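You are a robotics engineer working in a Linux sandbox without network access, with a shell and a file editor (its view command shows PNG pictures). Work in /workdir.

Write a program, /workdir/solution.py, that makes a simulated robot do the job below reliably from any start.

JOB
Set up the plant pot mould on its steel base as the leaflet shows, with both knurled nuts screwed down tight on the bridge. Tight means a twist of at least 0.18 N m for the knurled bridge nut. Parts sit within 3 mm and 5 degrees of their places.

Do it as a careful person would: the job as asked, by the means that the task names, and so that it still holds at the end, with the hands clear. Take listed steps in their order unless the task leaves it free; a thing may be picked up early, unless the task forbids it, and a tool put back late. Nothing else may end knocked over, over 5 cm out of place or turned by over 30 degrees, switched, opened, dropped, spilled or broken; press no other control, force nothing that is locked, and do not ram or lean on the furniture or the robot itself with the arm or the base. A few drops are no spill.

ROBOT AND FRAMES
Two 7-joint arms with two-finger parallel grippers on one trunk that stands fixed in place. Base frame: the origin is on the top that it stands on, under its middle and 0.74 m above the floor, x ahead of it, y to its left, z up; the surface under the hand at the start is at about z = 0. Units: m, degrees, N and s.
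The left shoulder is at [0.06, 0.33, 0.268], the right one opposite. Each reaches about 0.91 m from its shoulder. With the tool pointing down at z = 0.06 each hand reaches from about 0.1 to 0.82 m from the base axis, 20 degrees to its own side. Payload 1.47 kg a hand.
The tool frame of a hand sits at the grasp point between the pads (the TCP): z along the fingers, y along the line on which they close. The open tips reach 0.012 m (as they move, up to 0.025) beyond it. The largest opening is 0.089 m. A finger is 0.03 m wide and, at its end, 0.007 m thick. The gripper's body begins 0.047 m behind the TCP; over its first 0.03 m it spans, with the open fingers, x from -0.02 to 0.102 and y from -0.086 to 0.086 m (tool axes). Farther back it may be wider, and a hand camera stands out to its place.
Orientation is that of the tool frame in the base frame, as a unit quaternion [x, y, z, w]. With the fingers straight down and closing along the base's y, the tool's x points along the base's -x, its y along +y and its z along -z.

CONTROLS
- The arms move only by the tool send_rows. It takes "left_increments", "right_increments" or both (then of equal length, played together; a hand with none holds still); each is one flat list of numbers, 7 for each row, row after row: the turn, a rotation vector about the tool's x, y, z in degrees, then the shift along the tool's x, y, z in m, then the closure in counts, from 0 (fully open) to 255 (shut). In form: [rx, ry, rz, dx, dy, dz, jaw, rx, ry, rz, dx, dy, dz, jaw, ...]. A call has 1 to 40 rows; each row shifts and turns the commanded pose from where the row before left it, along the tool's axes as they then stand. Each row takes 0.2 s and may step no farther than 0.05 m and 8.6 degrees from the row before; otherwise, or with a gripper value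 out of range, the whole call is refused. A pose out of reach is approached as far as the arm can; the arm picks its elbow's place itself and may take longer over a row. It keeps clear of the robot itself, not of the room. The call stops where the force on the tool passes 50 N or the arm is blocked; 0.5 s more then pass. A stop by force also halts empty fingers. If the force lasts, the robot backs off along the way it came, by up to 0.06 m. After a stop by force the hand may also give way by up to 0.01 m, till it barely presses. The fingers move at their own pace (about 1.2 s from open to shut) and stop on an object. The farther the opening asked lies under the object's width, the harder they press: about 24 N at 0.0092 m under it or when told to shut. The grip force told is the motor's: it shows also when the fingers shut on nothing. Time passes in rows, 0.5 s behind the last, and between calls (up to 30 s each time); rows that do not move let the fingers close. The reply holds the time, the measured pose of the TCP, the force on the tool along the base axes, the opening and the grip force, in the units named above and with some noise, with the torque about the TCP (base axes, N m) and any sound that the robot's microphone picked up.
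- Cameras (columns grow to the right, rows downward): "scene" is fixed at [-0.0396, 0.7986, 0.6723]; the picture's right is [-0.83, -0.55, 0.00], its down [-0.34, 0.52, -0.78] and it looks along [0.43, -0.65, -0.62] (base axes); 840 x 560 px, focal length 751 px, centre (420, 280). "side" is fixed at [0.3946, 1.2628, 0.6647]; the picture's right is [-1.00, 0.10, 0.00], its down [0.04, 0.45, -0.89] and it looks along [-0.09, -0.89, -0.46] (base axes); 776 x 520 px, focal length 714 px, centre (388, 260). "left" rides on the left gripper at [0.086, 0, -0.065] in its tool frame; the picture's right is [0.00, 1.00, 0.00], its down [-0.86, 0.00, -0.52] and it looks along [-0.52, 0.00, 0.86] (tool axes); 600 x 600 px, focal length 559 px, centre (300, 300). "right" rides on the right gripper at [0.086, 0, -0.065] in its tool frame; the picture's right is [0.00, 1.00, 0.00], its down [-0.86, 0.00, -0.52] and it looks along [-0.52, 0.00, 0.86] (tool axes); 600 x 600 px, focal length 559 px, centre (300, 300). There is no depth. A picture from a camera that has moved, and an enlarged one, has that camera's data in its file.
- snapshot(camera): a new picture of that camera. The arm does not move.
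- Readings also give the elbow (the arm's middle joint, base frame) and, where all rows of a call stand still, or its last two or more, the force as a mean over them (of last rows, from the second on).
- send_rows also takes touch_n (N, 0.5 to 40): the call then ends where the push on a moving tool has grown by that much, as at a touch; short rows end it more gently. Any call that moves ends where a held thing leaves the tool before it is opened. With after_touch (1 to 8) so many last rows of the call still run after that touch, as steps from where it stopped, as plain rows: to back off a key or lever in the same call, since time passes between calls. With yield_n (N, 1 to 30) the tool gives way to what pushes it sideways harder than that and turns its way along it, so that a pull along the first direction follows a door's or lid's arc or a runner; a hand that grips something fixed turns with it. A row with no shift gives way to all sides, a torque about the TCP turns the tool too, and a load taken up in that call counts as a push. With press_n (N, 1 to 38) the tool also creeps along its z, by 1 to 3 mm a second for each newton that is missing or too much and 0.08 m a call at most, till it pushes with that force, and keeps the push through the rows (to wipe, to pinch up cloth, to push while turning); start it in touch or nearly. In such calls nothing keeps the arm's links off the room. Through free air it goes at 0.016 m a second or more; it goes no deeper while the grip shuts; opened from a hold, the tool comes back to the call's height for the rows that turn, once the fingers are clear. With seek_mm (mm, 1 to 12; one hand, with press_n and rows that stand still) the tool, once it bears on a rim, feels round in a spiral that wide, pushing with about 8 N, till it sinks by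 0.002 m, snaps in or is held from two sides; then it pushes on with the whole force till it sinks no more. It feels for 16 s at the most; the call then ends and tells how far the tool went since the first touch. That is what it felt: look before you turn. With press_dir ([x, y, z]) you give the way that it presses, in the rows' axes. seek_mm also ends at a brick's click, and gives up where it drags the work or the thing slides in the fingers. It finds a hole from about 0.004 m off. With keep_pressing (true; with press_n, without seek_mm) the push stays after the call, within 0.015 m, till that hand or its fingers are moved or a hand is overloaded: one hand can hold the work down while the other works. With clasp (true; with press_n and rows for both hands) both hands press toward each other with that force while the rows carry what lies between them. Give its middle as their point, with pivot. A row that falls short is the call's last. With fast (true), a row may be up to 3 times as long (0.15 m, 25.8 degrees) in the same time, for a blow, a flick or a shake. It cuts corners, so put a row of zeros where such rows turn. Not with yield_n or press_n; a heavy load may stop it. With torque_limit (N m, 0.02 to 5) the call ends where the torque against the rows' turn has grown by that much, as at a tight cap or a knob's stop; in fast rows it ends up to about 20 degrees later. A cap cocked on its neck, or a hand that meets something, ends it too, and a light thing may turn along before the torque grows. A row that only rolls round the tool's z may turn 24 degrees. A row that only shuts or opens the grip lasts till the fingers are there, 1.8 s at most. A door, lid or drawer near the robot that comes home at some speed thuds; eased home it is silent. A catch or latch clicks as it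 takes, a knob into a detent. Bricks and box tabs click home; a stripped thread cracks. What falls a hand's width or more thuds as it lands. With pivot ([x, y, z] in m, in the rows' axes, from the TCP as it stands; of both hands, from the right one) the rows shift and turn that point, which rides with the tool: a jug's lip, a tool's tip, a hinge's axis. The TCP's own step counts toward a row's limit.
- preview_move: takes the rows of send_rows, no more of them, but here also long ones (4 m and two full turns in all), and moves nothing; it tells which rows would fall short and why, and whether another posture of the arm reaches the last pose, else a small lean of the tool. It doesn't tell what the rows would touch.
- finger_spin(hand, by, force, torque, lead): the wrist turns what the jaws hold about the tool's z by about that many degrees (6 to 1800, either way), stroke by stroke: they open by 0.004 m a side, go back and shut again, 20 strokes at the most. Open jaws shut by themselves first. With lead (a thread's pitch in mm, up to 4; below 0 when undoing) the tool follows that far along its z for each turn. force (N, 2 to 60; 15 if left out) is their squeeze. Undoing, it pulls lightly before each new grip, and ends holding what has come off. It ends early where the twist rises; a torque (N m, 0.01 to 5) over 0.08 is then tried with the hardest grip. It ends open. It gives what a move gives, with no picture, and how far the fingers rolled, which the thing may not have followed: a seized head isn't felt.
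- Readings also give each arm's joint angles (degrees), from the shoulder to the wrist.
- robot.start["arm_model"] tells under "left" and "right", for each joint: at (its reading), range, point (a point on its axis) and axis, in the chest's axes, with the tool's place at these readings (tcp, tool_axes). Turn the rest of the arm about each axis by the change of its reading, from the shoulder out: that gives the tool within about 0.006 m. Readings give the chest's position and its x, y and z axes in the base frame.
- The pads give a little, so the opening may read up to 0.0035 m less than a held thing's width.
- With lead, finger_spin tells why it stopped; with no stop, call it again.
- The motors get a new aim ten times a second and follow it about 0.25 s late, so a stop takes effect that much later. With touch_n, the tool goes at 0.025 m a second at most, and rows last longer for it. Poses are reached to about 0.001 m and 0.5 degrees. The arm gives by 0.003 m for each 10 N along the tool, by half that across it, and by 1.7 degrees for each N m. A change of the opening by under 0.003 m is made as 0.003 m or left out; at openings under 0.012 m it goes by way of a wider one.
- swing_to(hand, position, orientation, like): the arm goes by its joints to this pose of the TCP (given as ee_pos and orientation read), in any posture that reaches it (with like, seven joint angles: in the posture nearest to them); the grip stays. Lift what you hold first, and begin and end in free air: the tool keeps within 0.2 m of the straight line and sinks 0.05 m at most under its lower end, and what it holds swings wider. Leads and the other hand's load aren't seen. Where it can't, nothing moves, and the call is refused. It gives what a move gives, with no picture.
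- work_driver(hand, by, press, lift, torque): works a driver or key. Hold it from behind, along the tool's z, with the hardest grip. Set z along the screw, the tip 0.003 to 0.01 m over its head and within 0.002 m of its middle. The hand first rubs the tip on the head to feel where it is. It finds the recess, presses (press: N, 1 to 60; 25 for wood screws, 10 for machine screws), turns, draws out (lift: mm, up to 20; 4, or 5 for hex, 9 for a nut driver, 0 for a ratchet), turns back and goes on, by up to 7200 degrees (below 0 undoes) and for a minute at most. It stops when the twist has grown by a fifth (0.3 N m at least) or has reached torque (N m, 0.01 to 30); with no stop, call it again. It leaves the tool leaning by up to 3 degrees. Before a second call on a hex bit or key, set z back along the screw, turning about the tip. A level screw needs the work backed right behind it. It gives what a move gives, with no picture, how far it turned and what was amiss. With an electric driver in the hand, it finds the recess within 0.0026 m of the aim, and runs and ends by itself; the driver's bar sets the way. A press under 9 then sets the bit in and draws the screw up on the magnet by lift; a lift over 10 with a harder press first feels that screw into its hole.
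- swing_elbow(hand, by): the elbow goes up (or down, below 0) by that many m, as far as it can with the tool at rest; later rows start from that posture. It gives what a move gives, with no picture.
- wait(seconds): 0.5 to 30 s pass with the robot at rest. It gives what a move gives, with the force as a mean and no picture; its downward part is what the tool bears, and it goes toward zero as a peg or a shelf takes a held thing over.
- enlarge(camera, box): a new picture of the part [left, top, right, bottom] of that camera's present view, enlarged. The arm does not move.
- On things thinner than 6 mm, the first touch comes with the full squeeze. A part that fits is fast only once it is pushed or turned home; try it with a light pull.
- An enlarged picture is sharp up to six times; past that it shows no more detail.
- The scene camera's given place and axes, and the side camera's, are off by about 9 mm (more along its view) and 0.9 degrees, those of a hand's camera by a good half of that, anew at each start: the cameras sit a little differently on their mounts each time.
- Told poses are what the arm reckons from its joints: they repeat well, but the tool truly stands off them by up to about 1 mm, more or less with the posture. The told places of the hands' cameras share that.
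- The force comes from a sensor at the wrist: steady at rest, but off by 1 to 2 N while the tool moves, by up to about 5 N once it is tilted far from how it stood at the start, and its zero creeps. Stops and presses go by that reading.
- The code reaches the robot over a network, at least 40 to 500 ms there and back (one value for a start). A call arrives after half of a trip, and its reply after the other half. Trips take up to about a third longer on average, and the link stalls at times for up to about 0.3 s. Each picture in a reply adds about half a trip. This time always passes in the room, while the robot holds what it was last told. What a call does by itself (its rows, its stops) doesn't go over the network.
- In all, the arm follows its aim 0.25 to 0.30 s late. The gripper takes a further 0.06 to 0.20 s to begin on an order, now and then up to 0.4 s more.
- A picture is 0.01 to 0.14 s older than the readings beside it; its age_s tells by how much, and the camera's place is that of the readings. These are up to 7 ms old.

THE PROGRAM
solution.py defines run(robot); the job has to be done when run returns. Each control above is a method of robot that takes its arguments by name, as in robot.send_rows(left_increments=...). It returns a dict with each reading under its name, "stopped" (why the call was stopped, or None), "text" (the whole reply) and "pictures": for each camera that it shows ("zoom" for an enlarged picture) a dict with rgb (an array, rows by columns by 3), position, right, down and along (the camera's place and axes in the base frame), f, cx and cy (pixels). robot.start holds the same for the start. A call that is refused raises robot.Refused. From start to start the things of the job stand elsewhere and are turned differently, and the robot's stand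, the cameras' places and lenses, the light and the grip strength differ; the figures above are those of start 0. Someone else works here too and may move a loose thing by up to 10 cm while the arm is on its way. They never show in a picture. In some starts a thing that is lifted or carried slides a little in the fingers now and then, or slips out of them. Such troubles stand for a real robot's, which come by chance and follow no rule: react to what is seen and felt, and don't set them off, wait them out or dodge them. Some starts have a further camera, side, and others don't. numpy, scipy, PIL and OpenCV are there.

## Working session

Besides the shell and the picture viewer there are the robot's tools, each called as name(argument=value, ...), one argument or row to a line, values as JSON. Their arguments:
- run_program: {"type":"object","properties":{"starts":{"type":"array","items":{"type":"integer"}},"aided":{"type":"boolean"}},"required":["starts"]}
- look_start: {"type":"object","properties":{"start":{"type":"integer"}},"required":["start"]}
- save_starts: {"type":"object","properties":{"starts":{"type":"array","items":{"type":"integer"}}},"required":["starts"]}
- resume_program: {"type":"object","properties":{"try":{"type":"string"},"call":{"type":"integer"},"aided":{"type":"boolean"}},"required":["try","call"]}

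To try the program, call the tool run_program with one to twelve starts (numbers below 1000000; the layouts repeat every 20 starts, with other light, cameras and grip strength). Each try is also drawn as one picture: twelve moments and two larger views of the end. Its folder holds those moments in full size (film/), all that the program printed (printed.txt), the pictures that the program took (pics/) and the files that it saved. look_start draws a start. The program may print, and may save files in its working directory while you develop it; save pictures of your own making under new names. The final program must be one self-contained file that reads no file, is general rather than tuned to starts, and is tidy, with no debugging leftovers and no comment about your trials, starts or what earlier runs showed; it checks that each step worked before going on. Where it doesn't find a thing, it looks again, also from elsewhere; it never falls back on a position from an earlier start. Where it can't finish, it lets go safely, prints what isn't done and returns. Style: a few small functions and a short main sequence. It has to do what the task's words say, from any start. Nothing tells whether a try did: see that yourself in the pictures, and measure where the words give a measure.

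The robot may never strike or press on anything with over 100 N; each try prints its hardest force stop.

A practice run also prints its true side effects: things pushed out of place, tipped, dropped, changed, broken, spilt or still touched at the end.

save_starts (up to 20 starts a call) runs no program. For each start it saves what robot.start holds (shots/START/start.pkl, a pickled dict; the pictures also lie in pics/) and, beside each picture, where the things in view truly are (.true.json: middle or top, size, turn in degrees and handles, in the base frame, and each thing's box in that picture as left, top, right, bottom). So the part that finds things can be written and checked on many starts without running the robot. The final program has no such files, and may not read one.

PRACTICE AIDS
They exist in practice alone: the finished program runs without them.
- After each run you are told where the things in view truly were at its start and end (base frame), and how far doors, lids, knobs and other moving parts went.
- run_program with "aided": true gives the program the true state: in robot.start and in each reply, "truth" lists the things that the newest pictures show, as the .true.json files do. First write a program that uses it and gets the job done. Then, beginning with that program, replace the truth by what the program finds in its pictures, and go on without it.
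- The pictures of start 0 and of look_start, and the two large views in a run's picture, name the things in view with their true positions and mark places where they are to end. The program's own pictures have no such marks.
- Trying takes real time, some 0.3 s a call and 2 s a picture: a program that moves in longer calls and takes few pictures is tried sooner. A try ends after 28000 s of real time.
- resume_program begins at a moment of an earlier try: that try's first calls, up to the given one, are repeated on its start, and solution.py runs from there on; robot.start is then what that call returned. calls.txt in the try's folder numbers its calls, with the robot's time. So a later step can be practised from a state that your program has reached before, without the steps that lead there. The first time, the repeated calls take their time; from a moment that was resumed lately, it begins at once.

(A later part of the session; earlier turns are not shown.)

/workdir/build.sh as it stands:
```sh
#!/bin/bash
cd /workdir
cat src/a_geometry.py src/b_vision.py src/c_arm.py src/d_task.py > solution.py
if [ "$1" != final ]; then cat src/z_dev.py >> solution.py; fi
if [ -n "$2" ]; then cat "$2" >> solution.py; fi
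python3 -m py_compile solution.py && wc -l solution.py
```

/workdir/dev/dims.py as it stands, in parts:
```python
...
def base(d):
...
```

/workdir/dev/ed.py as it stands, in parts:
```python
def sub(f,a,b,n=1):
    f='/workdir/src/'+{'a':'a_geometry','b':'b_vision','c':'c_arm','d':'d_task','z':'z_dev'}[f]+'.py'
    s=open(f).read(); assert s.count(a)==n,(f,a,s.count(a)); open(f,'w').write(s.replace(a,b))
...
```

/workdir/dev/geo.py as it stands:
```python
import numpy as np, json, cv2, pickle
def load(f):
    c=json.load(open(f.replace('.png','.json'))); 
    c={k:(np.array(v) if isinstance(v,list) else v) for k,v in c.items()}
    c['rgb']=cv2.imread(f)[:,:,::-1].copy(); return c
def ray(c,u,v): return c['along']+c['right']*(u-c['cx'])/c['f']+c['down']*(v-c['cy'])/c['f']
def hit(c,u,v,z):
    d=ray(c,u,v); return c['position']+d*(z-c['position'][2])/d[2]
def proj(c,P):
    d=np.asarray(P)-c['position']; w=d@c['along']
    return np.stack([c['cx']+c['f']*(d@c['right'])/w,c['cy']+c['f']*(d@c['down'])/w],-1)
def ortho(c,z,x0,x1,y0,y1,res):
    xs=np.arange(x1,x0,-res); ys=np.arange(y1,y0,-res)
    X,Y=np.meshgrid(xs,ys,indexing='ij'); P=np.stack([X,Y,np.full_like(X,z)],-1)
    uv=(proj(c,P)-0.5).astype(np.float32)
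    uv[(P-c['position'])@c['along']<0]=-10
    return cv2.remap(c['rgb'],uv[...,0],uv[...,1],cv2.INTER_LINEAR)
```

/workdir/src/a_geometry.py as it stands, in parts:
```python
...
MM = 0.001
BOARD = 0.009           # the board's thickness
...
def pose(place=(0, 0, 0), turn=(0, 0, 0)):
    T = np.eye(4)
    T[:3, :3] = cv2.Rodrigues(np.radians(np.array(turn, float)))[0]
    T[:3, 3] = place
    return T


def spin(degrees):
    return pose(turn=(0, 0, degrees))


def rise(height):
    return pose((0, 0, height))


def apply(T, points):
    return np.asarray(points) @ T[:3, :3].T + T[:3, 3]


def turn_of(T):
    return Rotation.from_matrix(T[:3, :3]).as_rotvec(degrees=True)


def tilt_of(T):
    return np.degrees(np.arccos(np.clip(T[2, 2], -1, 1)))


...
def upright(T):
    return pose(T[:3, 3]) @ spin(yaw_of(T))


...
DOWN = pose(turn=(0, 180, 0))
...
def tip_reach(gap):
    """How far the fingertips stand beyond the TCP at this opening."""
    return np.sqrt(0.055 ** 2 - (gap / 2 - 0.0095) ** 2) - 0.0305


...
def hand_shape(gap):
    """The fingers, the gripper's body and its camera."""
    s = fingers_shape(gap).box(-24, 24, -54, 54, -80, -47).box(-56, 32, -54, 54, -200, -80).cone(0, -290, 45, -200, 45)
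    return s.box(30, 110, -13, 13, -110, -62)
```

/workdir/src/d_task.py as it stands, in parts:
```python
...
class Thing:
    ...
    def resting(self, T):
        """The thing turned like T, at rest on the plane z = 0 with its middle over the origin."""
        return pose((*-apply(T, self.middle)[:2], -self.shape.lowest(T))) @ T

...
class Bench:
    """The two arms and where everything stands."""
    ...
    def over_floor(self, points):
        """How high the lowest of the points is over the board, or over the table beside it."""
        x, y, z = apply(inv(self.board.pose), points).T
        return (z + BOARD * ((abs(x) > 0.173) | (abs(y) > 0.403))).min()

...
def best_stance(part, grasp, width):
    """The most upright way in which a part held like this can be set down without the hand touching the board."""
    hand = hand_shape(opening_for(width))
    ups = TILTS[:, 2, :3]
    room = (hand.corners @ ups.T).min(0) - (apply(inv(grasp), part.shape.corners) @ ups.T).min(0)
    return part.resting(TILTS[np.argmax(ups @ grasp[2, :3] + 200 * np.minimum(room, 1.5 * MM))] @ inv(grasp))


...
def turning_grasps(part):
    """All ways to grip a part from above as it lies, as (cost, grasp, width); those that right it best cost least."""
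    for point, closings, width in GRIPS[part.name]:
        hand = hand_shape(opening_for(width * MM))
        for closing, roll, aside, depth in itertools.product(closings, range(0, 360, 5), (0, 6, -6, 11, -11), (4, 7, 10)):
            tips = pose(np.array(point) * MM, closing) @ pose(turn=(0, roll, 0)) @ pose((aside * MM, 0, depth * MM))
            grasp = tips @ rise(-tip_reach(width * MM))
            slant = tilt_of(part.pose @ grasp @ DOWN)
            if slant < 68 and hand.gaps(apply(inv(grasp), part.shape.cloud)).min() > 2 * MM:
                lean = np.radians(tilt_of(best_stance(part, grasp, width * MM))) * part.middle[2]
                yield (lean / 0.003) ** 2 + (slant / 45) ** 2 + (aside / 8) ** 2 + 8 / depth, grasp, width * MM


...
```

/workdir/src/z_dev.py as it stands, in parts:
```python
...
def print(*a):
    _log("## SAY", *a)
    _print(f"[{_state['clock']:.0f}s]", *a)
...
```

```bash
cd /workdir; cat src/z_dev.py; echo ------; cat dev/exp.py; echo -----; cat dev/off.py; echo ----; cat dev/t28.py; echo ----; cat dev/t29.py; cat dev/ed.py; nproc
```

```text
# ---- dev logging
import pickle as _pk, time as _time, functools as _ft
np.set_printoptions(precision=2, suppress=True, linewidth=200)
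_LOG = open("log.txt", "w")
_state = {"n": 0, "clock": 0, "t0": _time.time(), "calls": 0}
_print = print
def _log(*a):
    _print(f"[{_state['clock']:.0f}s {_time.time() - _state['t0']:.0f}r]", *a, file=_LOG, flush=True)
def print(*a):
    _log("## SAY", *a)
    _print(f"[{_state['clock']:.0f}s]", *a)
_K = np.array([1000, 1000, 1000, 1, 1, 1])
def _f(T):
    u = upright(T)
    return f"{(T[:3, 3] * 1000).round(1)} yaw {turn_of(u)[2]:.1f} tilt {turn_of(T @ inv(u))[:2].round(2)}"
_vi = View.__init__
def _vinit(self, picture, arm):
    _vi(self, picture, arm); _state["n"] += 1; self.n = _state["n"]; self.rgb = picture["rgb"]; self.im = self.rgb[:, :, ::-1].copy(); self.k = 0
    _log(f"view {self.n} {arm.side} tool {_f(arm.pose @ DOWN)} gap {arm.gap * 1000:.1f}")
    _pk.dump(dict(picture={k: v for k, v in picture.items() if k != "rgb"}, png=cv2.imencode(".png", self.im)[1], tool=arm.pose, gap=arm.gap, side=arm.side, mount=arm.mount), open(f"v{self.n:03d}.pkl", "wb"))
    cv2.imwrite(f"v{self.n:03d}.jpg", self.im)
View.__init__ = _vinit
_FITS = []
def _mark(v, thing, T, others, **more):
    P, off, w, _ = v.matches(thing.shape, T, MM, others)
    col = [(0, 255, 0), (0, 255, 255), (255, 255, 0), (255, 0, 255)][v.k % 4]; v.k += 1
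    for u, wi in zip(v.pixels(P), w):
        cv2.circle(v.im, tuple((u * 16).round().astype(int)), 20, col if wi > 0.2 else (0, 0, 255), -1, cv2.LINE_AA, 4)
    cv2.imwrite(f"v{v.n:03d}.jpg", v.im)
    _FITS.append(dict(view=v.n, name=thing.name, T=T, others=[(o.name, o.pose) for o in others], solids=len(thing.shape.solids), **more))
    _pk.dump(_FITS, open("fits.pkl", "wb"))
_fit = fit
def fit(views, shape, expected, leeway, others=(), reach=2 * MM, pivot=np.eye(4)):
    T, share = _fit(views, shape, expected, leeway, others, reach, pivot)
    _log(f"      fit v{views[-1].n} {_f(T)} share {share:.2f} moved {twist_of(inv(expected) @ T) * _K}")
    return T, share
_settle = settle
def settle(view, thing, T, others):
    q, U = _settle(view, thing, T, others)
    _log(f"   settle v{view.n} {thing.name} q {q:.2f} {_f(U)} by {(twist_of(inv(T) @ U) * _K).round(1)}")
    if q > 0.25: _mark(view, thing, U, others, expected=T, q=q)
    return q, U
_find = find
def find(bench, thing, *a):
    r = _find(bench, thing, *a)
    _log("#  find", thing.name, _f(thing.pose) if r else "NOT FOUND")
    return r
_in_hand = in_hand
def in_hand(view, part, grasp, others):
    g = _in_hand(view, part, grasp, others)
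    _log("#  hold", f"v{view.n}", part.name, (twist_of(g @ inv(_state.get("nominal", grasp))) * _K).round(1), "in tool", (twist_of(inv(g) @ _state.get("nominal", grasp)) * _K).round(1))
    _mark(view, part, view.tool @ inv(g), others, expected=view.tool @ inv(grasp), held=True)
    return g
_take = Arm.take
def _tk(self, part, grasp, width):
    _state["nominal"] = grasp; _log("## take", part.name, self.side, width); _take(self, part, grasp, width)
_lie = lie_of
def lie_of(views, thing, place, others):
    q, T = _lie(views, thing, place, others)
    _log("## lie", f"v{views[0].n}", thing.name, f"q {q:.2f}", "middle", (apply(T, thing.middle) * 1000).round(1), "up", T[2, :3].round(2), f"tilt {tilt_of(T):.0f} lowest {thing.shape.lowest(T) * 1000:.1f}")
    for v in views: _mark(v, thing, T, others, expected=T, q=q)
    return q, T
_fs = Bench.free_spot
def _fsw(self, thing, *a):
    T = _fs(self, thing, *a); _log("## spot", thing.name, (T[:3, 3] * 1000).round(), f"tilt {tilt_of(T):.0f}"); return T
Bench.free_spot = _fsw
Arm.take = _tk
_insert = insert
def insert(bench, arm, nudge):
    r = _insert(bench, arm, nudge)
    arm.load.pose = arm.pose @ inv(arm.grasp)
    _log("## in", arm.load.name, r, nudge, (twist_of(bench.nearest_seat(arm.load)[2]) * _K).round(1))
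    if not r: _print("insert failed", arm.load.name, nudge)
    return r
_ns = Bench.nearest_seat
def _nsw(self, part):
    r = _ns(self, part)
    if distance(r[2], np.eye(4)) < 0.02: _log("#  seat error", part.name, (twist_of(r[2]) * _K).round(1))
    return r
Bench.nearest_seat = _nsw
_cal = calibrate
def calibrate(bench, arm):
    m = arm.mount; _cal(bench, arm); _log("## mount", arm.side, (twist_of(inv(m) @ arm.mount) * _K).round(2))
_read = Arm.read
def _rd(self, reply):
    _state["clock"] = reply["clock"]; s = self.side
    T = pose(reply[s + "_ee_pos"]); T[:3, :3] = Rotation.from_quat(reply[s + "_orientation"]).as_matrix()
    extra = [l for l in reply["text"].splitlines() if not l.startswith(("clock", "left_", "right_", "chest")) and "joints allow" not in l]
    _log(f"  {s} at {_f(T @ DOWN)} F {np.array(reply[s + '_contact_force'])} gap {reply[s + '_finger_gap'] * 1000:.1f} J {np.round(reply[s + '_joint angles']).astype(int).tolist()} {str(extra)[:300] if extra else ''}")
    return _read(self, reply)
Arm.read = _rd
------


def resumed(robot, folder, mounted=0):
    """dev: a Bench for a resumed run"""
    import glob
    first = _pk.load(open("/workdir/shots/0/start.pkl", "rb"))
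    now = dict(robot.start)
    for k in ("arm_model", "pictures"):
        robot.start[k] = first[k]
    bench = Bench(robot)
    for f in sorted(glob.glob(f"/workdir/runs/{folder}/v*.pkl"))[:19]:
        d = _pk.load(open(f, "rb"))
        bench.arms[d["side"] == "right"].mount = d["mount"]
    for arm in bench.arms:
        arm.calibrated = True
        arm.closure = round(255 * (1 - arm.gap / WIDEST))
    if mounted:
        F = _pk.load(open(f"/workdir/runs/{folder}/fits.pkl", "rb"))
        last, k = {}, 0
        for f in F:
            if f.get("held"): continue
            while f["name"] == "base" and len(bench.base.shape.solids) < f["solids"] and k < mounted:
                part = bench.loose[0]; k += 1
                bench.base.pose, part.pose = last["base"], last[part.name]
                number, seat, error = bench.nearest_seat(part)
                bench.base.shape.join(part.shape, seat)
                bench.loose.remove(part)
                del bench.seats[part.name][number]
            if f["name"] == "base" or f["T"][2, 3] > (0.05 if f["name"] == "bridge" else 0.015): last[f["name"]] = f["T"]
        bench.base.pose = last["base"]
        bench.base.keep_way_round()
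    return bench


GOAL = np.eye(4)
def best_stance(part, grasp, width):
    hand = hand_shape(opening_for(width))
    ups = TILTS[:, 2, :3]
    room = (hand.corners @ ups.T).min(0) - (apply(inv(grasp), part.shape.corners) @ ups.T).min(0)
    return part.resting(TILTS[np.argmax(ups @ (GOAL @ grasp)[2, :3] + 200 * np.minimum(room, 1.5 * MM))] @ inv(grasp))


_tg = turning_grasps
def turning_grasps(part):
    for cost, grasp, width in _tg(part):
        S = best_stance(part, grasp, width)
        yield cost + (np.radians(part.middle[2] / 0.003)) ** 2 * (tilt_of(S @ inv(GOAL)) ** 2 - tilt_of(S) ** 2), grasp, width


def topple(bench, part, turn):
    global GOAL
    GOAL = pose(turn=turn)
    try:
        for _ in range(3):
            turn_over(bench, part)
            if tilt_of(part.pose @ inv(GOAL)) < 15 or (len(part.yaws) == 1 and abs(tilt_of(part.pose) - tilt_of(GOAL)) < 15): break
    except Trouble as why:
        print("topple", why)
    GOAL = np.eye(4)


def run(robot):
    bench = resumed(robot, "023_start12")
    h1, h2, collar, core, bridge, n1, n2 = bench.loose
    n1.taken_at = np.eye(4)
    survey(bench)
    for part in (core,):
        try:
            stand_up(bench, part)
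        except Trouble as why:
            print(why)
    n = min((n1, n2), key=lambda n: -n.pose[1, 3])
    if tilt_of(n.pose) < 90: topple(bench, n, (180, 0, 0))
    print("toppled")
    try:
        stand_up(bench, n)
    except Trouble as why:
        print(why)
-----
"""offline helpers"""
import sys,json,glob,time,pickle,numpy as np,cv2
sys.path.insert(0,'/workdir/dev')
from geo import load
for f in ('a_geometry','b_vision','c_arm','d_task'): exec(open(f'/workdir/src/{f}.py').read())
np.set_printoptions(precision=2,suppress=True,linewidth=200)
K=np.array([1000,1000,1000,1,1,1])
CAM=pose((0.0863,0,-0.0637),(0,-31.15,0))@spin(90)
class FakeArm:
    def __init__(s): s.mount=pose(CAM[:3,3]@CAM[:3,:3]); s.gap=0.0888
def view_of(f,arm=None,gap=0.0888):
    if f.endswith('.pkl'):
        d=pickle.load(open(f,'rb')); p=dict(d['picture'],rgb=cv2.imdecode(d['png'],1)[:,:,::-1].copy())
        if arm is None: arm=FakeArm(); arm.mount=d['mount']
        arm.pose,arm.gap,arm.side=d['tool'],d['gap'],d['side']
    else:
        p=load(f); arm=arm or FakeArm(); arm.gap=gap
        T=pose(p['position']); T[:3,:3]=Rotation.from_matrix(np.c_[p['right'],p['down'],p['along']]).as_matrix()
        arm.pose=T@inv(CAM)
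    v=View(p,arm); v.rgb=p['rgb']; return v
def truth(start):
    out={}
    for f in glob.glob(f'/workdir/shots/{start%20}/pics/*.true.json'):
        for t in json.load(open(f))['things']: out[(t['name'],tuple(t['centre']))]=t
    return list(out.values())
def draw(v,shape,T,k=1,im=None,others=(),crop=None,gamma=0.7):
    im=cv2.resize((255*(v.rgb[:,:,::-1]/255.)**gamma).astype(np.uint8),None,fx=k,fy=k,interpolation=cv2.INTER_CUBIC) if im is None else im
    P,off,w,_=v.matches(shape,T,MM,others); uv=(v.pixels(P)+0.5)*k-0.5
    for u,wi in zip(uv,w): cv2.circle(im,tuple((u*16).round().astype(int)),20,(0,255,0) if wi>0.2 else (0,0,255),-1,cv2.LINE_AA,4)
    if crop:
        u=((uv.min(0)+uv.max(0))/2).astype(int); h=crop//2
        im=np.pad(im,((h,h),(h,h),(0,0)))[u[1]:u[1]+crop,u[0]:u[0]+crop].copy()
    return im
def sheet(tiles,cols):
    tiles=list(tiles)
    while len(tiles)%cols: tiles.append(tiles[0]*0)
    cv2.imwrite('/workdir/dev/a.png',np.vstack([np.hstack(tiles[i:i+cols]) for i in range(0,len(tiles),cols)]))
def origin(t):
    T=pose((*t['centre'][:2],t['foot_top_z'][0]))@spin(t['yaw'])
    return T@pose((0,-0.018,0)) if 'half' in t['name'] else T
def show(T):
    u=upright(T); return f"{(T[:3,3]*1000).round(1)} yaw {turn_of(u)[2]:.1f} tilt {turn_of(T@inv(u))[:2].round(2)}"
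----
from off import *
import off
st=pickle.load(open('/workdir/shots/0/start.pkl','rb'))
class R: start=st
class Stop(Exception): pass
def job(a):
    name,fall,xy=a
    b=Bench(R); b.board.pose=pose((0.339,0.116,BOARD)); b.base.pose=pose((0.249,0.145,BOARD))@spin(76)
    for p,T in zip(b.loose,[pose((0.28,0.305,BOARD))@spin(20),pose((0.3,-0.058,BOARD))@spin(74),pose((0.435,0.425,BOARD))@spin(-14),pose((0.47,-0.154,BOARD)),pose((0.43,0.116,0.019))@spin(90),pose((0.373,-0.056,BOARD)),pose((0.397,-0.213,BOARD))]): p.pose=T
    part=[p for p in b.loose if p.name==name][0]
    out=[]
    for yaw in (0,70,160,250):
        part.pose=pose((*xy,BOARD))@part.resting(spin(yaw)@pose(turn=(*fall,0)))
        info=[]
        b.go_to=lambda arm,T: info.append((arm,T))
        for arm in b.arms:
            arm.gap=0; arm.set_gap=lambda g:0; arm.lower=lambda T,**k:0; arm.release=lambda:0
        off.examine=lambda *a:True
        t0=time.time()
        try:
            turn_over(b,part)
            arm,T=info[0]; U=info[1][1]
            out.append(f"{name} {fall} yaw {yaw}: {arm.side} w{arm.width*1000:.0f} slant {tilt_of(T@DOWN):.0f} J{arm.posture(T).round().astype(int).tolist()} -> slant {tilt_of(U@DOWN):.0f} tilt {tilt_of(U@inv(arm.grasp)):.0f} at {U[:2,3]} J{arm.posture(U).round().astype(int).tolist()} {time.time()-t0:.0f}s")
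        except Trouble as e: out.append(f"{name} {fall} yaw {yaw}: {e} {time.time()-t0:.0f}s")
        for arm in b.arms: arm.load=None
    print('\n'.join(out),flush=True)
from multiprocessing import Pool
Pool(2).map(job,[('core',(85,0),(0.45,-0.12)),('nut',(180,0),(0.373,-0.056)),('nut',(180,0),(0.5,0.06)),('nut',(90,0),(0.373,-0.056)),('bridge',(90,0),(0.42,0.28)),('half',(-90,0),(0.3,-0.15))],1)
----
from off import *
st=pickle.load(open('/workdir/shots/0/start.pkl','rb'))
class R: start=st
b=Bench(R); b.board.pose=pose((0.339,0.116,BOARD)); b.base.pose=pose((0.249,0.145,BOARD))@spin(76)
part=b.loose[-1]; part.pose=pose((0.5,0.06,BOARD))@part.resting(pose(turn=(180,0,0)))
seen=set()
for c,g,w in sorted(turning_grasps(part),key=lambda o:o[0]):
    if b.over_floor(apply(part.pose@g,hand_shape(0.042).corners))<0.0015 or len(seen)>12: continue
    S=best_stance(part,g,w); key=round(c,2)
    if key in seen: continue
    seen.add(key)
    T=part.pose@g; U=pose((0.42,0,BOARD))@S@g
    print(round(c,1),'pick',turn_of(inv(upright(T@DOWN))@T@DOWN).round(),'floor %.1f'%(1000*b.over_floor(apply(T,hand_shape(0.042).corners))),'put',turn_of(inv(upright(U@DOWN))@U@DOWN).round(),round(tilt_of(S)),
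      [round(min(b.burden(a,pose((0.42,0,BOARD))@spin(y)@S@g,part) for y in ROUND),1) for a in b.arms])
def sub(f,a,b,n=1):
    f='/workdir/src/'+{'a':'a_geometry','b':'b_vision','c':'c_arm','d':'d_task','z':'z_dev'}[f]+'.py'
    s=open(f).read(); assert s.count(a)==n,(f,a,s.count(a)); open(f,'w').write(s.replace(a,b))
def between(f,a,b,new):
    f='/workdir/src/'+{'a':'a_geometry','b':'b_vision','c':'c_arm','d':'d_task','z':'z_dev'}[f]+'.py'
    s=open(f).read(); assert s.count(a)==1,(f,a,s.count(a)); i=s.index(a); j=s.index(b,i) if b else len(s); open(f,'w').write(s[:i]+new+s[j:])
2
```

```bash
cd /workdir/dev; python3 - <<'E'
from ed import *
sub('d','yield (lean / 0.003) ** 2 + (slant / 45) ** 2 + (aside / 8) ** 2 + 8 / depth, grasp, width * MM','yield (lean / 0.005) ** 4 + (slant / 45) ** 2 + (aside / 8) ** 2 + 20 / depth, grasp, width * MM')
E
time python3 t29.py
```

```text
36.2 pick [  0. -35.   0.] floor 1.5 put [-6. 60.  0.] 85 [np.float64(1.2), np.float64(1.3)]
43.8 pick [  0. -30.   0.] floor 2.9 put [-6. 60.  0.] 90 [np.float64(1.2), np.float64(1.3)]
50.9 pick [  0. -25.   0.] floor 1.7 put [-3. 60.  0.] 95 [np.float64(1.3), np.float64(1.4)]
52.8 pick [  0. -25.   0.] floor 4.4 put [-6. 60.  0.] 95 [np.float64(1.2), np.float64(1.3)]
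53.6 pick [  0. -25.   0.] floor 2.3 put [-9. 60.  0.] 95 [np.float64(1.1), np.float64(1.1)]
54.3 pick [ 0. 65.  0.] floor 2.1 put [  0. -21.   0.] 94 [np.float64(0.1), np.float64(0.1)]
61.2 pick [  0. -20.   0.] floor 3.2 put [-6. 60.  0.] 100 [np.float64(1.2), np.float64(1.3)]
62.7 pick [  0. -20.   0.] floor 6.0 put [-9. 60.  0.] 100 [np.float64(1.2), np.float64(1.2)]
64.0 pick [  0. -20.   0.] floor 4.3 put [-9. 60.  0.] 100 [np.float64(1.1), np.float64(1.1)]
64.4 pick [ 0. 60. -0.] floor 2.1 put [  0. -21.   0.] 99 [np.float64(0.1), np.float64(0.1)]
68.8 pick [-0. 55. -0.] floor 2.0 put [ -0. -24.   0.] 101 [inf, inf]
70.4 pick [-0. 35.  0.] floor 1.5 put [ -9. -42.   0.] 103 [np.float64(0.0), np.float64(0.0)]
73.2 pick [  0. -25.   0.] floor 7.0 put [ 0. 51.  0.] 104 [inf, inf]
real	0m6.911s
user	0m6.911s
sys	0m0.113s
```

```bash
cd /workdir/dev; python3 - <<'E'
from ed import *
sub('d','200 * np.minimum(room, 1.5 * MM)','np.minimum(room / MM, 1.6) * 100')
E
sed -i 's/200 \* np.minimum(room, 1.5 \* MM)/np.minimum(room \/ MM, 1.6) * 100/; s/yield cost + (np.radians(part.middle\[2\] \/ 0.003)) \*\* 2 \* (tilt_of(S @ inv(GOAL)) \*\* 2 - tilt_of(S) \*\* 2)/yield cost + (np.radians(part.middle[2] \/ 0.005)) ** 4 * (tilt_of(S @ inv(GOAL)) ** 4 - tilt_of(S) ** 4)/' topple.py exp.py; grep -n "0.005\|1.6" topple.py; time python3 t28.py
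```

```text
8:    return part.resting(TILTS[np.argmax(ups @ (GOAL @ grasp)[2, :3] + np.minimum(room / MM, 1.6) * 100)] @ inv(grasp))
15:        yield cost + (np.radians(part.middle[2] / 0.005)) ** 4 * (tilt_of(S @ inv(GOAL)) ** 4 - tilt_of(S) ** 4), grasp, width
core (85, 0) yaw 0: right w36 slant 25 J[13, -14, 0, 129, 28, 63, 91] -> slant 60 tilt 0 at [ 0.45 -0.07] J[52, 38, 0, 81, -35, 111, 145] 4s
core (85, 0) yaw 70: right w36 slant 30 J[16, 19, 0, 86, 17, 100, -145] -> slant 51 tilt 4 at [ 0.41 -0.11] J[7, -28, 30, 159, -77, 16, -71] 5s
core (85, 0) yaw 160: right w36 slant 20 J[36, 12, 0, 95, -11, 91, -32] -> slant 60 tilt 5 at [ 0.43 -0.14] J[13, -21, 0, 158, 99, 40, -130] 3s
core (85, 0) yaw 250: right w36 slant 20 J[22, -19, 15, 133, -15, 55, -116] -> slant 60 tilt 5 at [ 0.46 -0.13] J[3, 0, 0, 137, 70, 67, -132] 4s
nut (180, 0) yaw 0: right w28 slant 65 J[4, -24, 0, 151, 72, 72, -123] -> slant 21 tilt 94 at [ 0.37 -0.04] J[51, 8, 0, 116, -14, 74, -34] 5s
nut (180, 0) yaw 70: right w28 slant 65 J[3, -14, 0, 142, 66, 80, -127] -> slant 21 tilt 94 at [ 0.37 -0.04] J[51, 8, 0, 116, -14, 74, -34] 5s
nut (180, 0) yaw 160: right w28 slant 65 J[3, -14, 0, 142, 66, 80, -127] -> slant 21 tilt 94 at [ 0.37 -0.04] J[51, 8, 0, 116, -14, 74, -34] 5s
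nut (180, 0) yaw 250: right w28 slant 65 J[3, -14, 0, 142, 66, 80, -127] -> slant 21 tilt 94 at [ 0.37 -0.04] J[51, 8, 0, 116, -14, 74, -34] 5s
nut (90, 0) yaw 0: left w28 slant 5 J[53, 9, 0, 98, -3, 77, -36] -> slant 57 tilt 28 at [ 0.38 -0.05] J[63, 55, 0, 54, -27, 123, 149] 4s
nut (90, 0) yaw 70: right w28 slant 5 J[37, -8, 0, 118, 4, 72, 56] -> slant 57 tilt 28 at [ 0.37 -0.07] J[18, -12, 0, 153, 80, 54, -132] 4s
nut (90, 0) yaw 160: right w28 slant 10 J[45, -1, 0, 110, -4, 80, -24] -> slant 60 tilt 20 at [ 0.37 -0.07] J[15, -11, 0, 154, 81, 58, -136] 4s
nut (90, 0) yaw 250: right w28 slant 5 J[45, -15, 0, 126, -5, 67, -113] -> slant 57 tilt 28 at [ 0.38 -0.06] J[19, -10, 0, 151, 81, 54, -132] 3s
nut (180, 0) yaw 0: left w28 slant 65 J[60, 29, 0, 88, -53, 103, 128] -> slant 21 tilt 94 at [0.46 0.  ] J[34, 5, 0, 124, 27, 42, 105] 8s
nut (180, 0) yaw 70: left w28 slant 60 J[60, 10, 0, 113, -59, 82, 123] -> slant 21 tilt 99 at [0.46 0.  ] J[34, 5, 0, 124, 27, 42, 105] 9s
nut (180, 0) yaw 160: left w28 slant 60 J[60, 10, 0, 113, -59, 82, 123] -> slant 21 tilt 99 at [0.46 0.  ] J[34, 5, 0, 124, 27, 42, 105] 8s
nut (180, 0) yaw 250: left w28 slant 60 J[60, 10, 0, 113, -59, 82, 123] -> slant 21 tilt 99 at [0.46 0.  ] J[34, 5, 0, 124, 27, 42, 105] 8s
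bridge (90, 0) yaw 0: left w12 slant 5 J[7, -13, 0, 123, 1, 75, 7] -> slant 45 tilt 45 at [0.42 0.02] J[22, 10, 0, 121, 49, 67, -35] 6s
bridge (90, 0) yaw 70: left w12 slant 5 J[1, -20, 0, 129, 5, 72, 70] -> slant 45 tilt 45 at [0.42 0.02] J[22, 10, 0, 121, 49, 67, -35] 5s
bridge (90, 0) yaw 160: left w12 slant 10 J[9, -16, 0, 125, -2, 81, -11] -> slant 45 tilt 45 at [0.37 0.15] J[21, 17, 0, 107, 15, 99, 107] 3s
bridge (90, 0) yaw 250: left w12 slant 10 J[4, -20, 0, 130, 10, 73, 70] -> slant 45 tilt 45 at [0.37 0.15] J[21, 17, 0, 107, 15, 99, 107] 2s
half (-90, 0) yaw 0: right w64 slant 15 J[11, -28, 30, 132, 2, 82, -53] -> slant 60 tilt 15 at [ 0.3  -0.19] J[-13, -30, 0, 166, 60, 77, -137] 4s
half (-90, 0) yaw 70: left w64 slant 20 J[70, 1, 0, 114, -19, 54, -121] -> slant 60 tilt 10 at [ 0.28 -0.17] J[86, 20, 0, 115, -71, 66, 130] 6s
half (-90, 0) yaw 160: left w64 slant 25 J[72, 35, 0, 61, -15, 104, -39] -> slant 60 tilt 5 at [ 0.33 -0.14] J[39, 32, 0, 96, 54, 87, -132] 3s
half (-90, 0) yaw 250: right w64 slant 25 J[21, -17, 0, 127, 16, 89, 38] -> slant 60 tilt 5 at [ 0.29 -0.16] J[8, 5, 0, 131, 33, 96, -155] 2s
real	1m5.546s
user	1m55.097s
sys	0m0.718s
```

```bash
cd /workdir/dev; cat > t30.py <<'E'
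from off import *
st=pickle.load(open('/workdir/shots/0/start.pkl','rb'))
class R: start=st
b=Bench(R); b.board.pose=pose((0.339,0.116,BOARD)); b.base.pose=pose((0.249,0.145,BOARD))@spin(76)
part=b.loose[-1]; print(part.middle)
for fall in (90,180):
  part.pose=pose((0.4,-0.06,BOARD))@part.resting(pose(turn=(fall,0,0)))
  seen=set()
  for c,g,w in sorted(turning_grasps(part),key=lambda o:o[0]):
    if b.over_floor(apply(part.pose@g,hand_shape(0.042).corners))<0.0015 or len(seen)>9: continue
    S=best_stance(part,g,w); key=round(c,2)
    if key in seen: continue
    seen.add(key)
    T=part.pose@g; U=pose((0.42,0,BOARD))@S@g
    print(round(c,1),'pick',turn_of(inv(upright(T@DOWN))@T@DOWN).round(),'floor %.1f'%(1000*b.over_floor(apply(T,hand_shape(0.042).corners))),'put',turn_of(inv(upright(U@DOWN))@U@DOWN).round(),round(tilt_of(S)),
      'centre from tip',(apply(inv(g@rise(tip_reach(w))),(0,0,0.007))*1000).round())
E
python3 t30.py; grep -n "## take\|## spot\|SAY\|## lie" ../runs/028_start12/log.txt
```

```text
[-0.   -0.    0.01]
4.3 pick [ 0. -5.  0.] floor 2.8 put [-0. 57.  0.] 28 centre from tip [-11.   0. -10.]
4.4 pick [ 0. -0.  0.] floor 5.0 put [ 0. 60. -0.] 30 centre from tip [-11.  -0. -10.]
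4.8 pick [0. 5. 0.] floor 4.7 put [-0. 60.  0.] 35 centre from tip [-11.  -0. -10.]
4.9 pick [-0. 15. -0.] floor 2.8 put [  0. -36.   0.] 39 centre from tip [ 6.  0. -7.]
4.9 pick [  0. -15.   0.] floor 1.5 put [-0. 60. -0.] 15 centre from tip [-11.   0.  -7.]
5.0 pick [ 0. -5.  0.] floor 5.8 put [-0. 60.  0.] 25 centre from tip [-11.  -0.  -7.]
5.1 pick [-0. 10. -0.] floor 4.5 put [  0. -39.   0.] 41 centre from tip [ 6. -0. -7.]
5.2 pick [ 0. -0.  0.] floor 8.0 put [ 0. 60. -0.] 30 centre from tip [-11.  -0.  -7.]
5.2 pick [ 0. -0.  0.] floor 8.0 put [ 0. 48. -0.] 42 centre from tip [-6. -0. -7.]
5.3 pick [-0. 60.  0.] floor 1.7 put [-0.  6. -0.] 36 centre from tip [ -6.  -0. -10.]
54.3 pick [ 0. 65.  0.] floor 2.1 put [  0. -21.   0.] 94 centre from tip [-11.   0.  -4.]
64.4 pick [ 0. 60. -0.] floor 2.1 put [  0. -21.   0.] 99 centre from tip [-11.   0.  -4.]
76.3 pick [ 0. 55. -0.] floor 2.0 put [  0. -21.   0.] 104 centre from tip [-11.   0.  -4.]
81.4 pick [ 0. 50. -0.] floor 2.0 put [  0. -24.   0.] 106 centre from tip [-11.   0.  -4.]
90.1 pick [ 0. 50. -0.] floor 2.0 put [ -0. -21.   0.] 109 centre from tip [-11.   0.  -4.]
96.0 pick [  0. -45.   0.] floor 2.1 put [ 0. 24.  0.] 111 centre from tip [11.  0. -4.]
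104.9 pick [ 0. -5.  0.] floor 2.2 put [-9. 60.  0.] 114 centre from tip [-6.  0. -4.]
106.3 pick [ 0. -5.  0.] floor 1.8 put [-9. 60.  0.] 114 centre from tip [-11.   0.  -4.]
112.8 pick [  0. -40.   0.] floor 2.2 put [ 0. 24.  0.] 116 centre from tip [11.  0. -4.]
123.3 pick [ 0. -0.  0.] floor 4.0 put [-9. 60.  0.] 119 centre from tip [-6.  0. -4.]
159:[165s 79r] ## take core right 0.036000000000000004
161:[167s 80r] ## spot core [449. -92.  22.] tilt 85
187:[202s 115r] ## lie v5 core q 0.67 middle [ 448.3 -109.4   25.4] up [-0.43  0.9   0.09] tilt 85 lowest 8.8
193:[233s 133r] ## take nut right 0.028
195:[234s 135r] ## spot nut [379. -62.  22.] tilt 86
230:[272s 185r] ## lie v8 nut q 0.67 middle [378.2 -52.7  22.9] up [-0.81 -0.58 -0.  ] tilt 90 lowest 9.1
237:[305s 204r] ## take nut left 0.028
239:[306s 209r] ## spot nut [369. -32.  25.] tilt 165
247:[322s 229r] ## SAY topple the nut isn't in the fingers
248:[322s 229r] ## SAY toppled
```

```bash
cd /workdir/dev; python3 - <<'E'
from ed import *
sub('d','(aside / 8) ** 2 + 20 / depth','(aside / 6) ** 2 + 20 / depth')
E
cd ..; ./build.sh dev dev/exp.py
```

```text
1400 solution.py
```

resume_program(
  try="028_start12",
  call=137,
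)

```text
start 12: the program ran to its end; ended at 671 s after 128 calls; force stops 0; side effects: none; picture: runs/029_start12/film.png
truly, at the start (base frame, m): steel mould base middle [0.249, 0.145, 0.063], turned 76.0 degrees; silicone mould half middle [0.279, 0.306, 0.037], turned -70.0 degrees; silicone mould half middle [0.279, -0.074, 0.037], turned 75.0 degrees; clamping collar middle [0.435, 0.425, 0.017], turned -14.0 degrees; pot core middle [0.47, -0.153, 0.05], turned -68.0 degrees; core bridge middle [0.429, 0.116, 0.025], turned -90.0 degrees; knurled bridge nut middle [0.374, -0.057, 0.016], turned 104.0 degrees; knurled bridge nut middle [0.397, -0.213, 0.016], turned -155.0 degrees; pot mould work board middle [0.339, 0.116, 0.01], turned -90.0 degrees; pot mould leaflet middle [0.629, 0.135, 0.133], turned -89.0 degrees
truly, at the end (base frame, m): steel mould base middle [0.249, 0.145, 0.063], turned 76.0 degrees; silicone mould half middle [0.279, 0.306, 0.037], turned -70.0 degrees; silicone mould half middle [0.279, -0.074, 0.037], turned 75.0 degrees; clamping collar middle [0.435, 0.425, 0.017], turned -14.0 degrees; pot core middle [0.448, -0.093, 0.05], turned -74.0 degrees; core bridge middle [0.429, 0.116, 0.025], turned -90.0 degrees; knurled bridge nut middle [0.368, -0.048, 0.016], turned -76.0 degrees; knurled bridge nut middle [0.397, -0.213, 0.016], turned -155.0 degrees; pot mould work board middle [0.339, 0.116, 0.01], turned -90.0 degrees; pot mould leaflet middle [0.629, 0.135, 0.133], turned -89.0 degrees
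[526s] toppled
```

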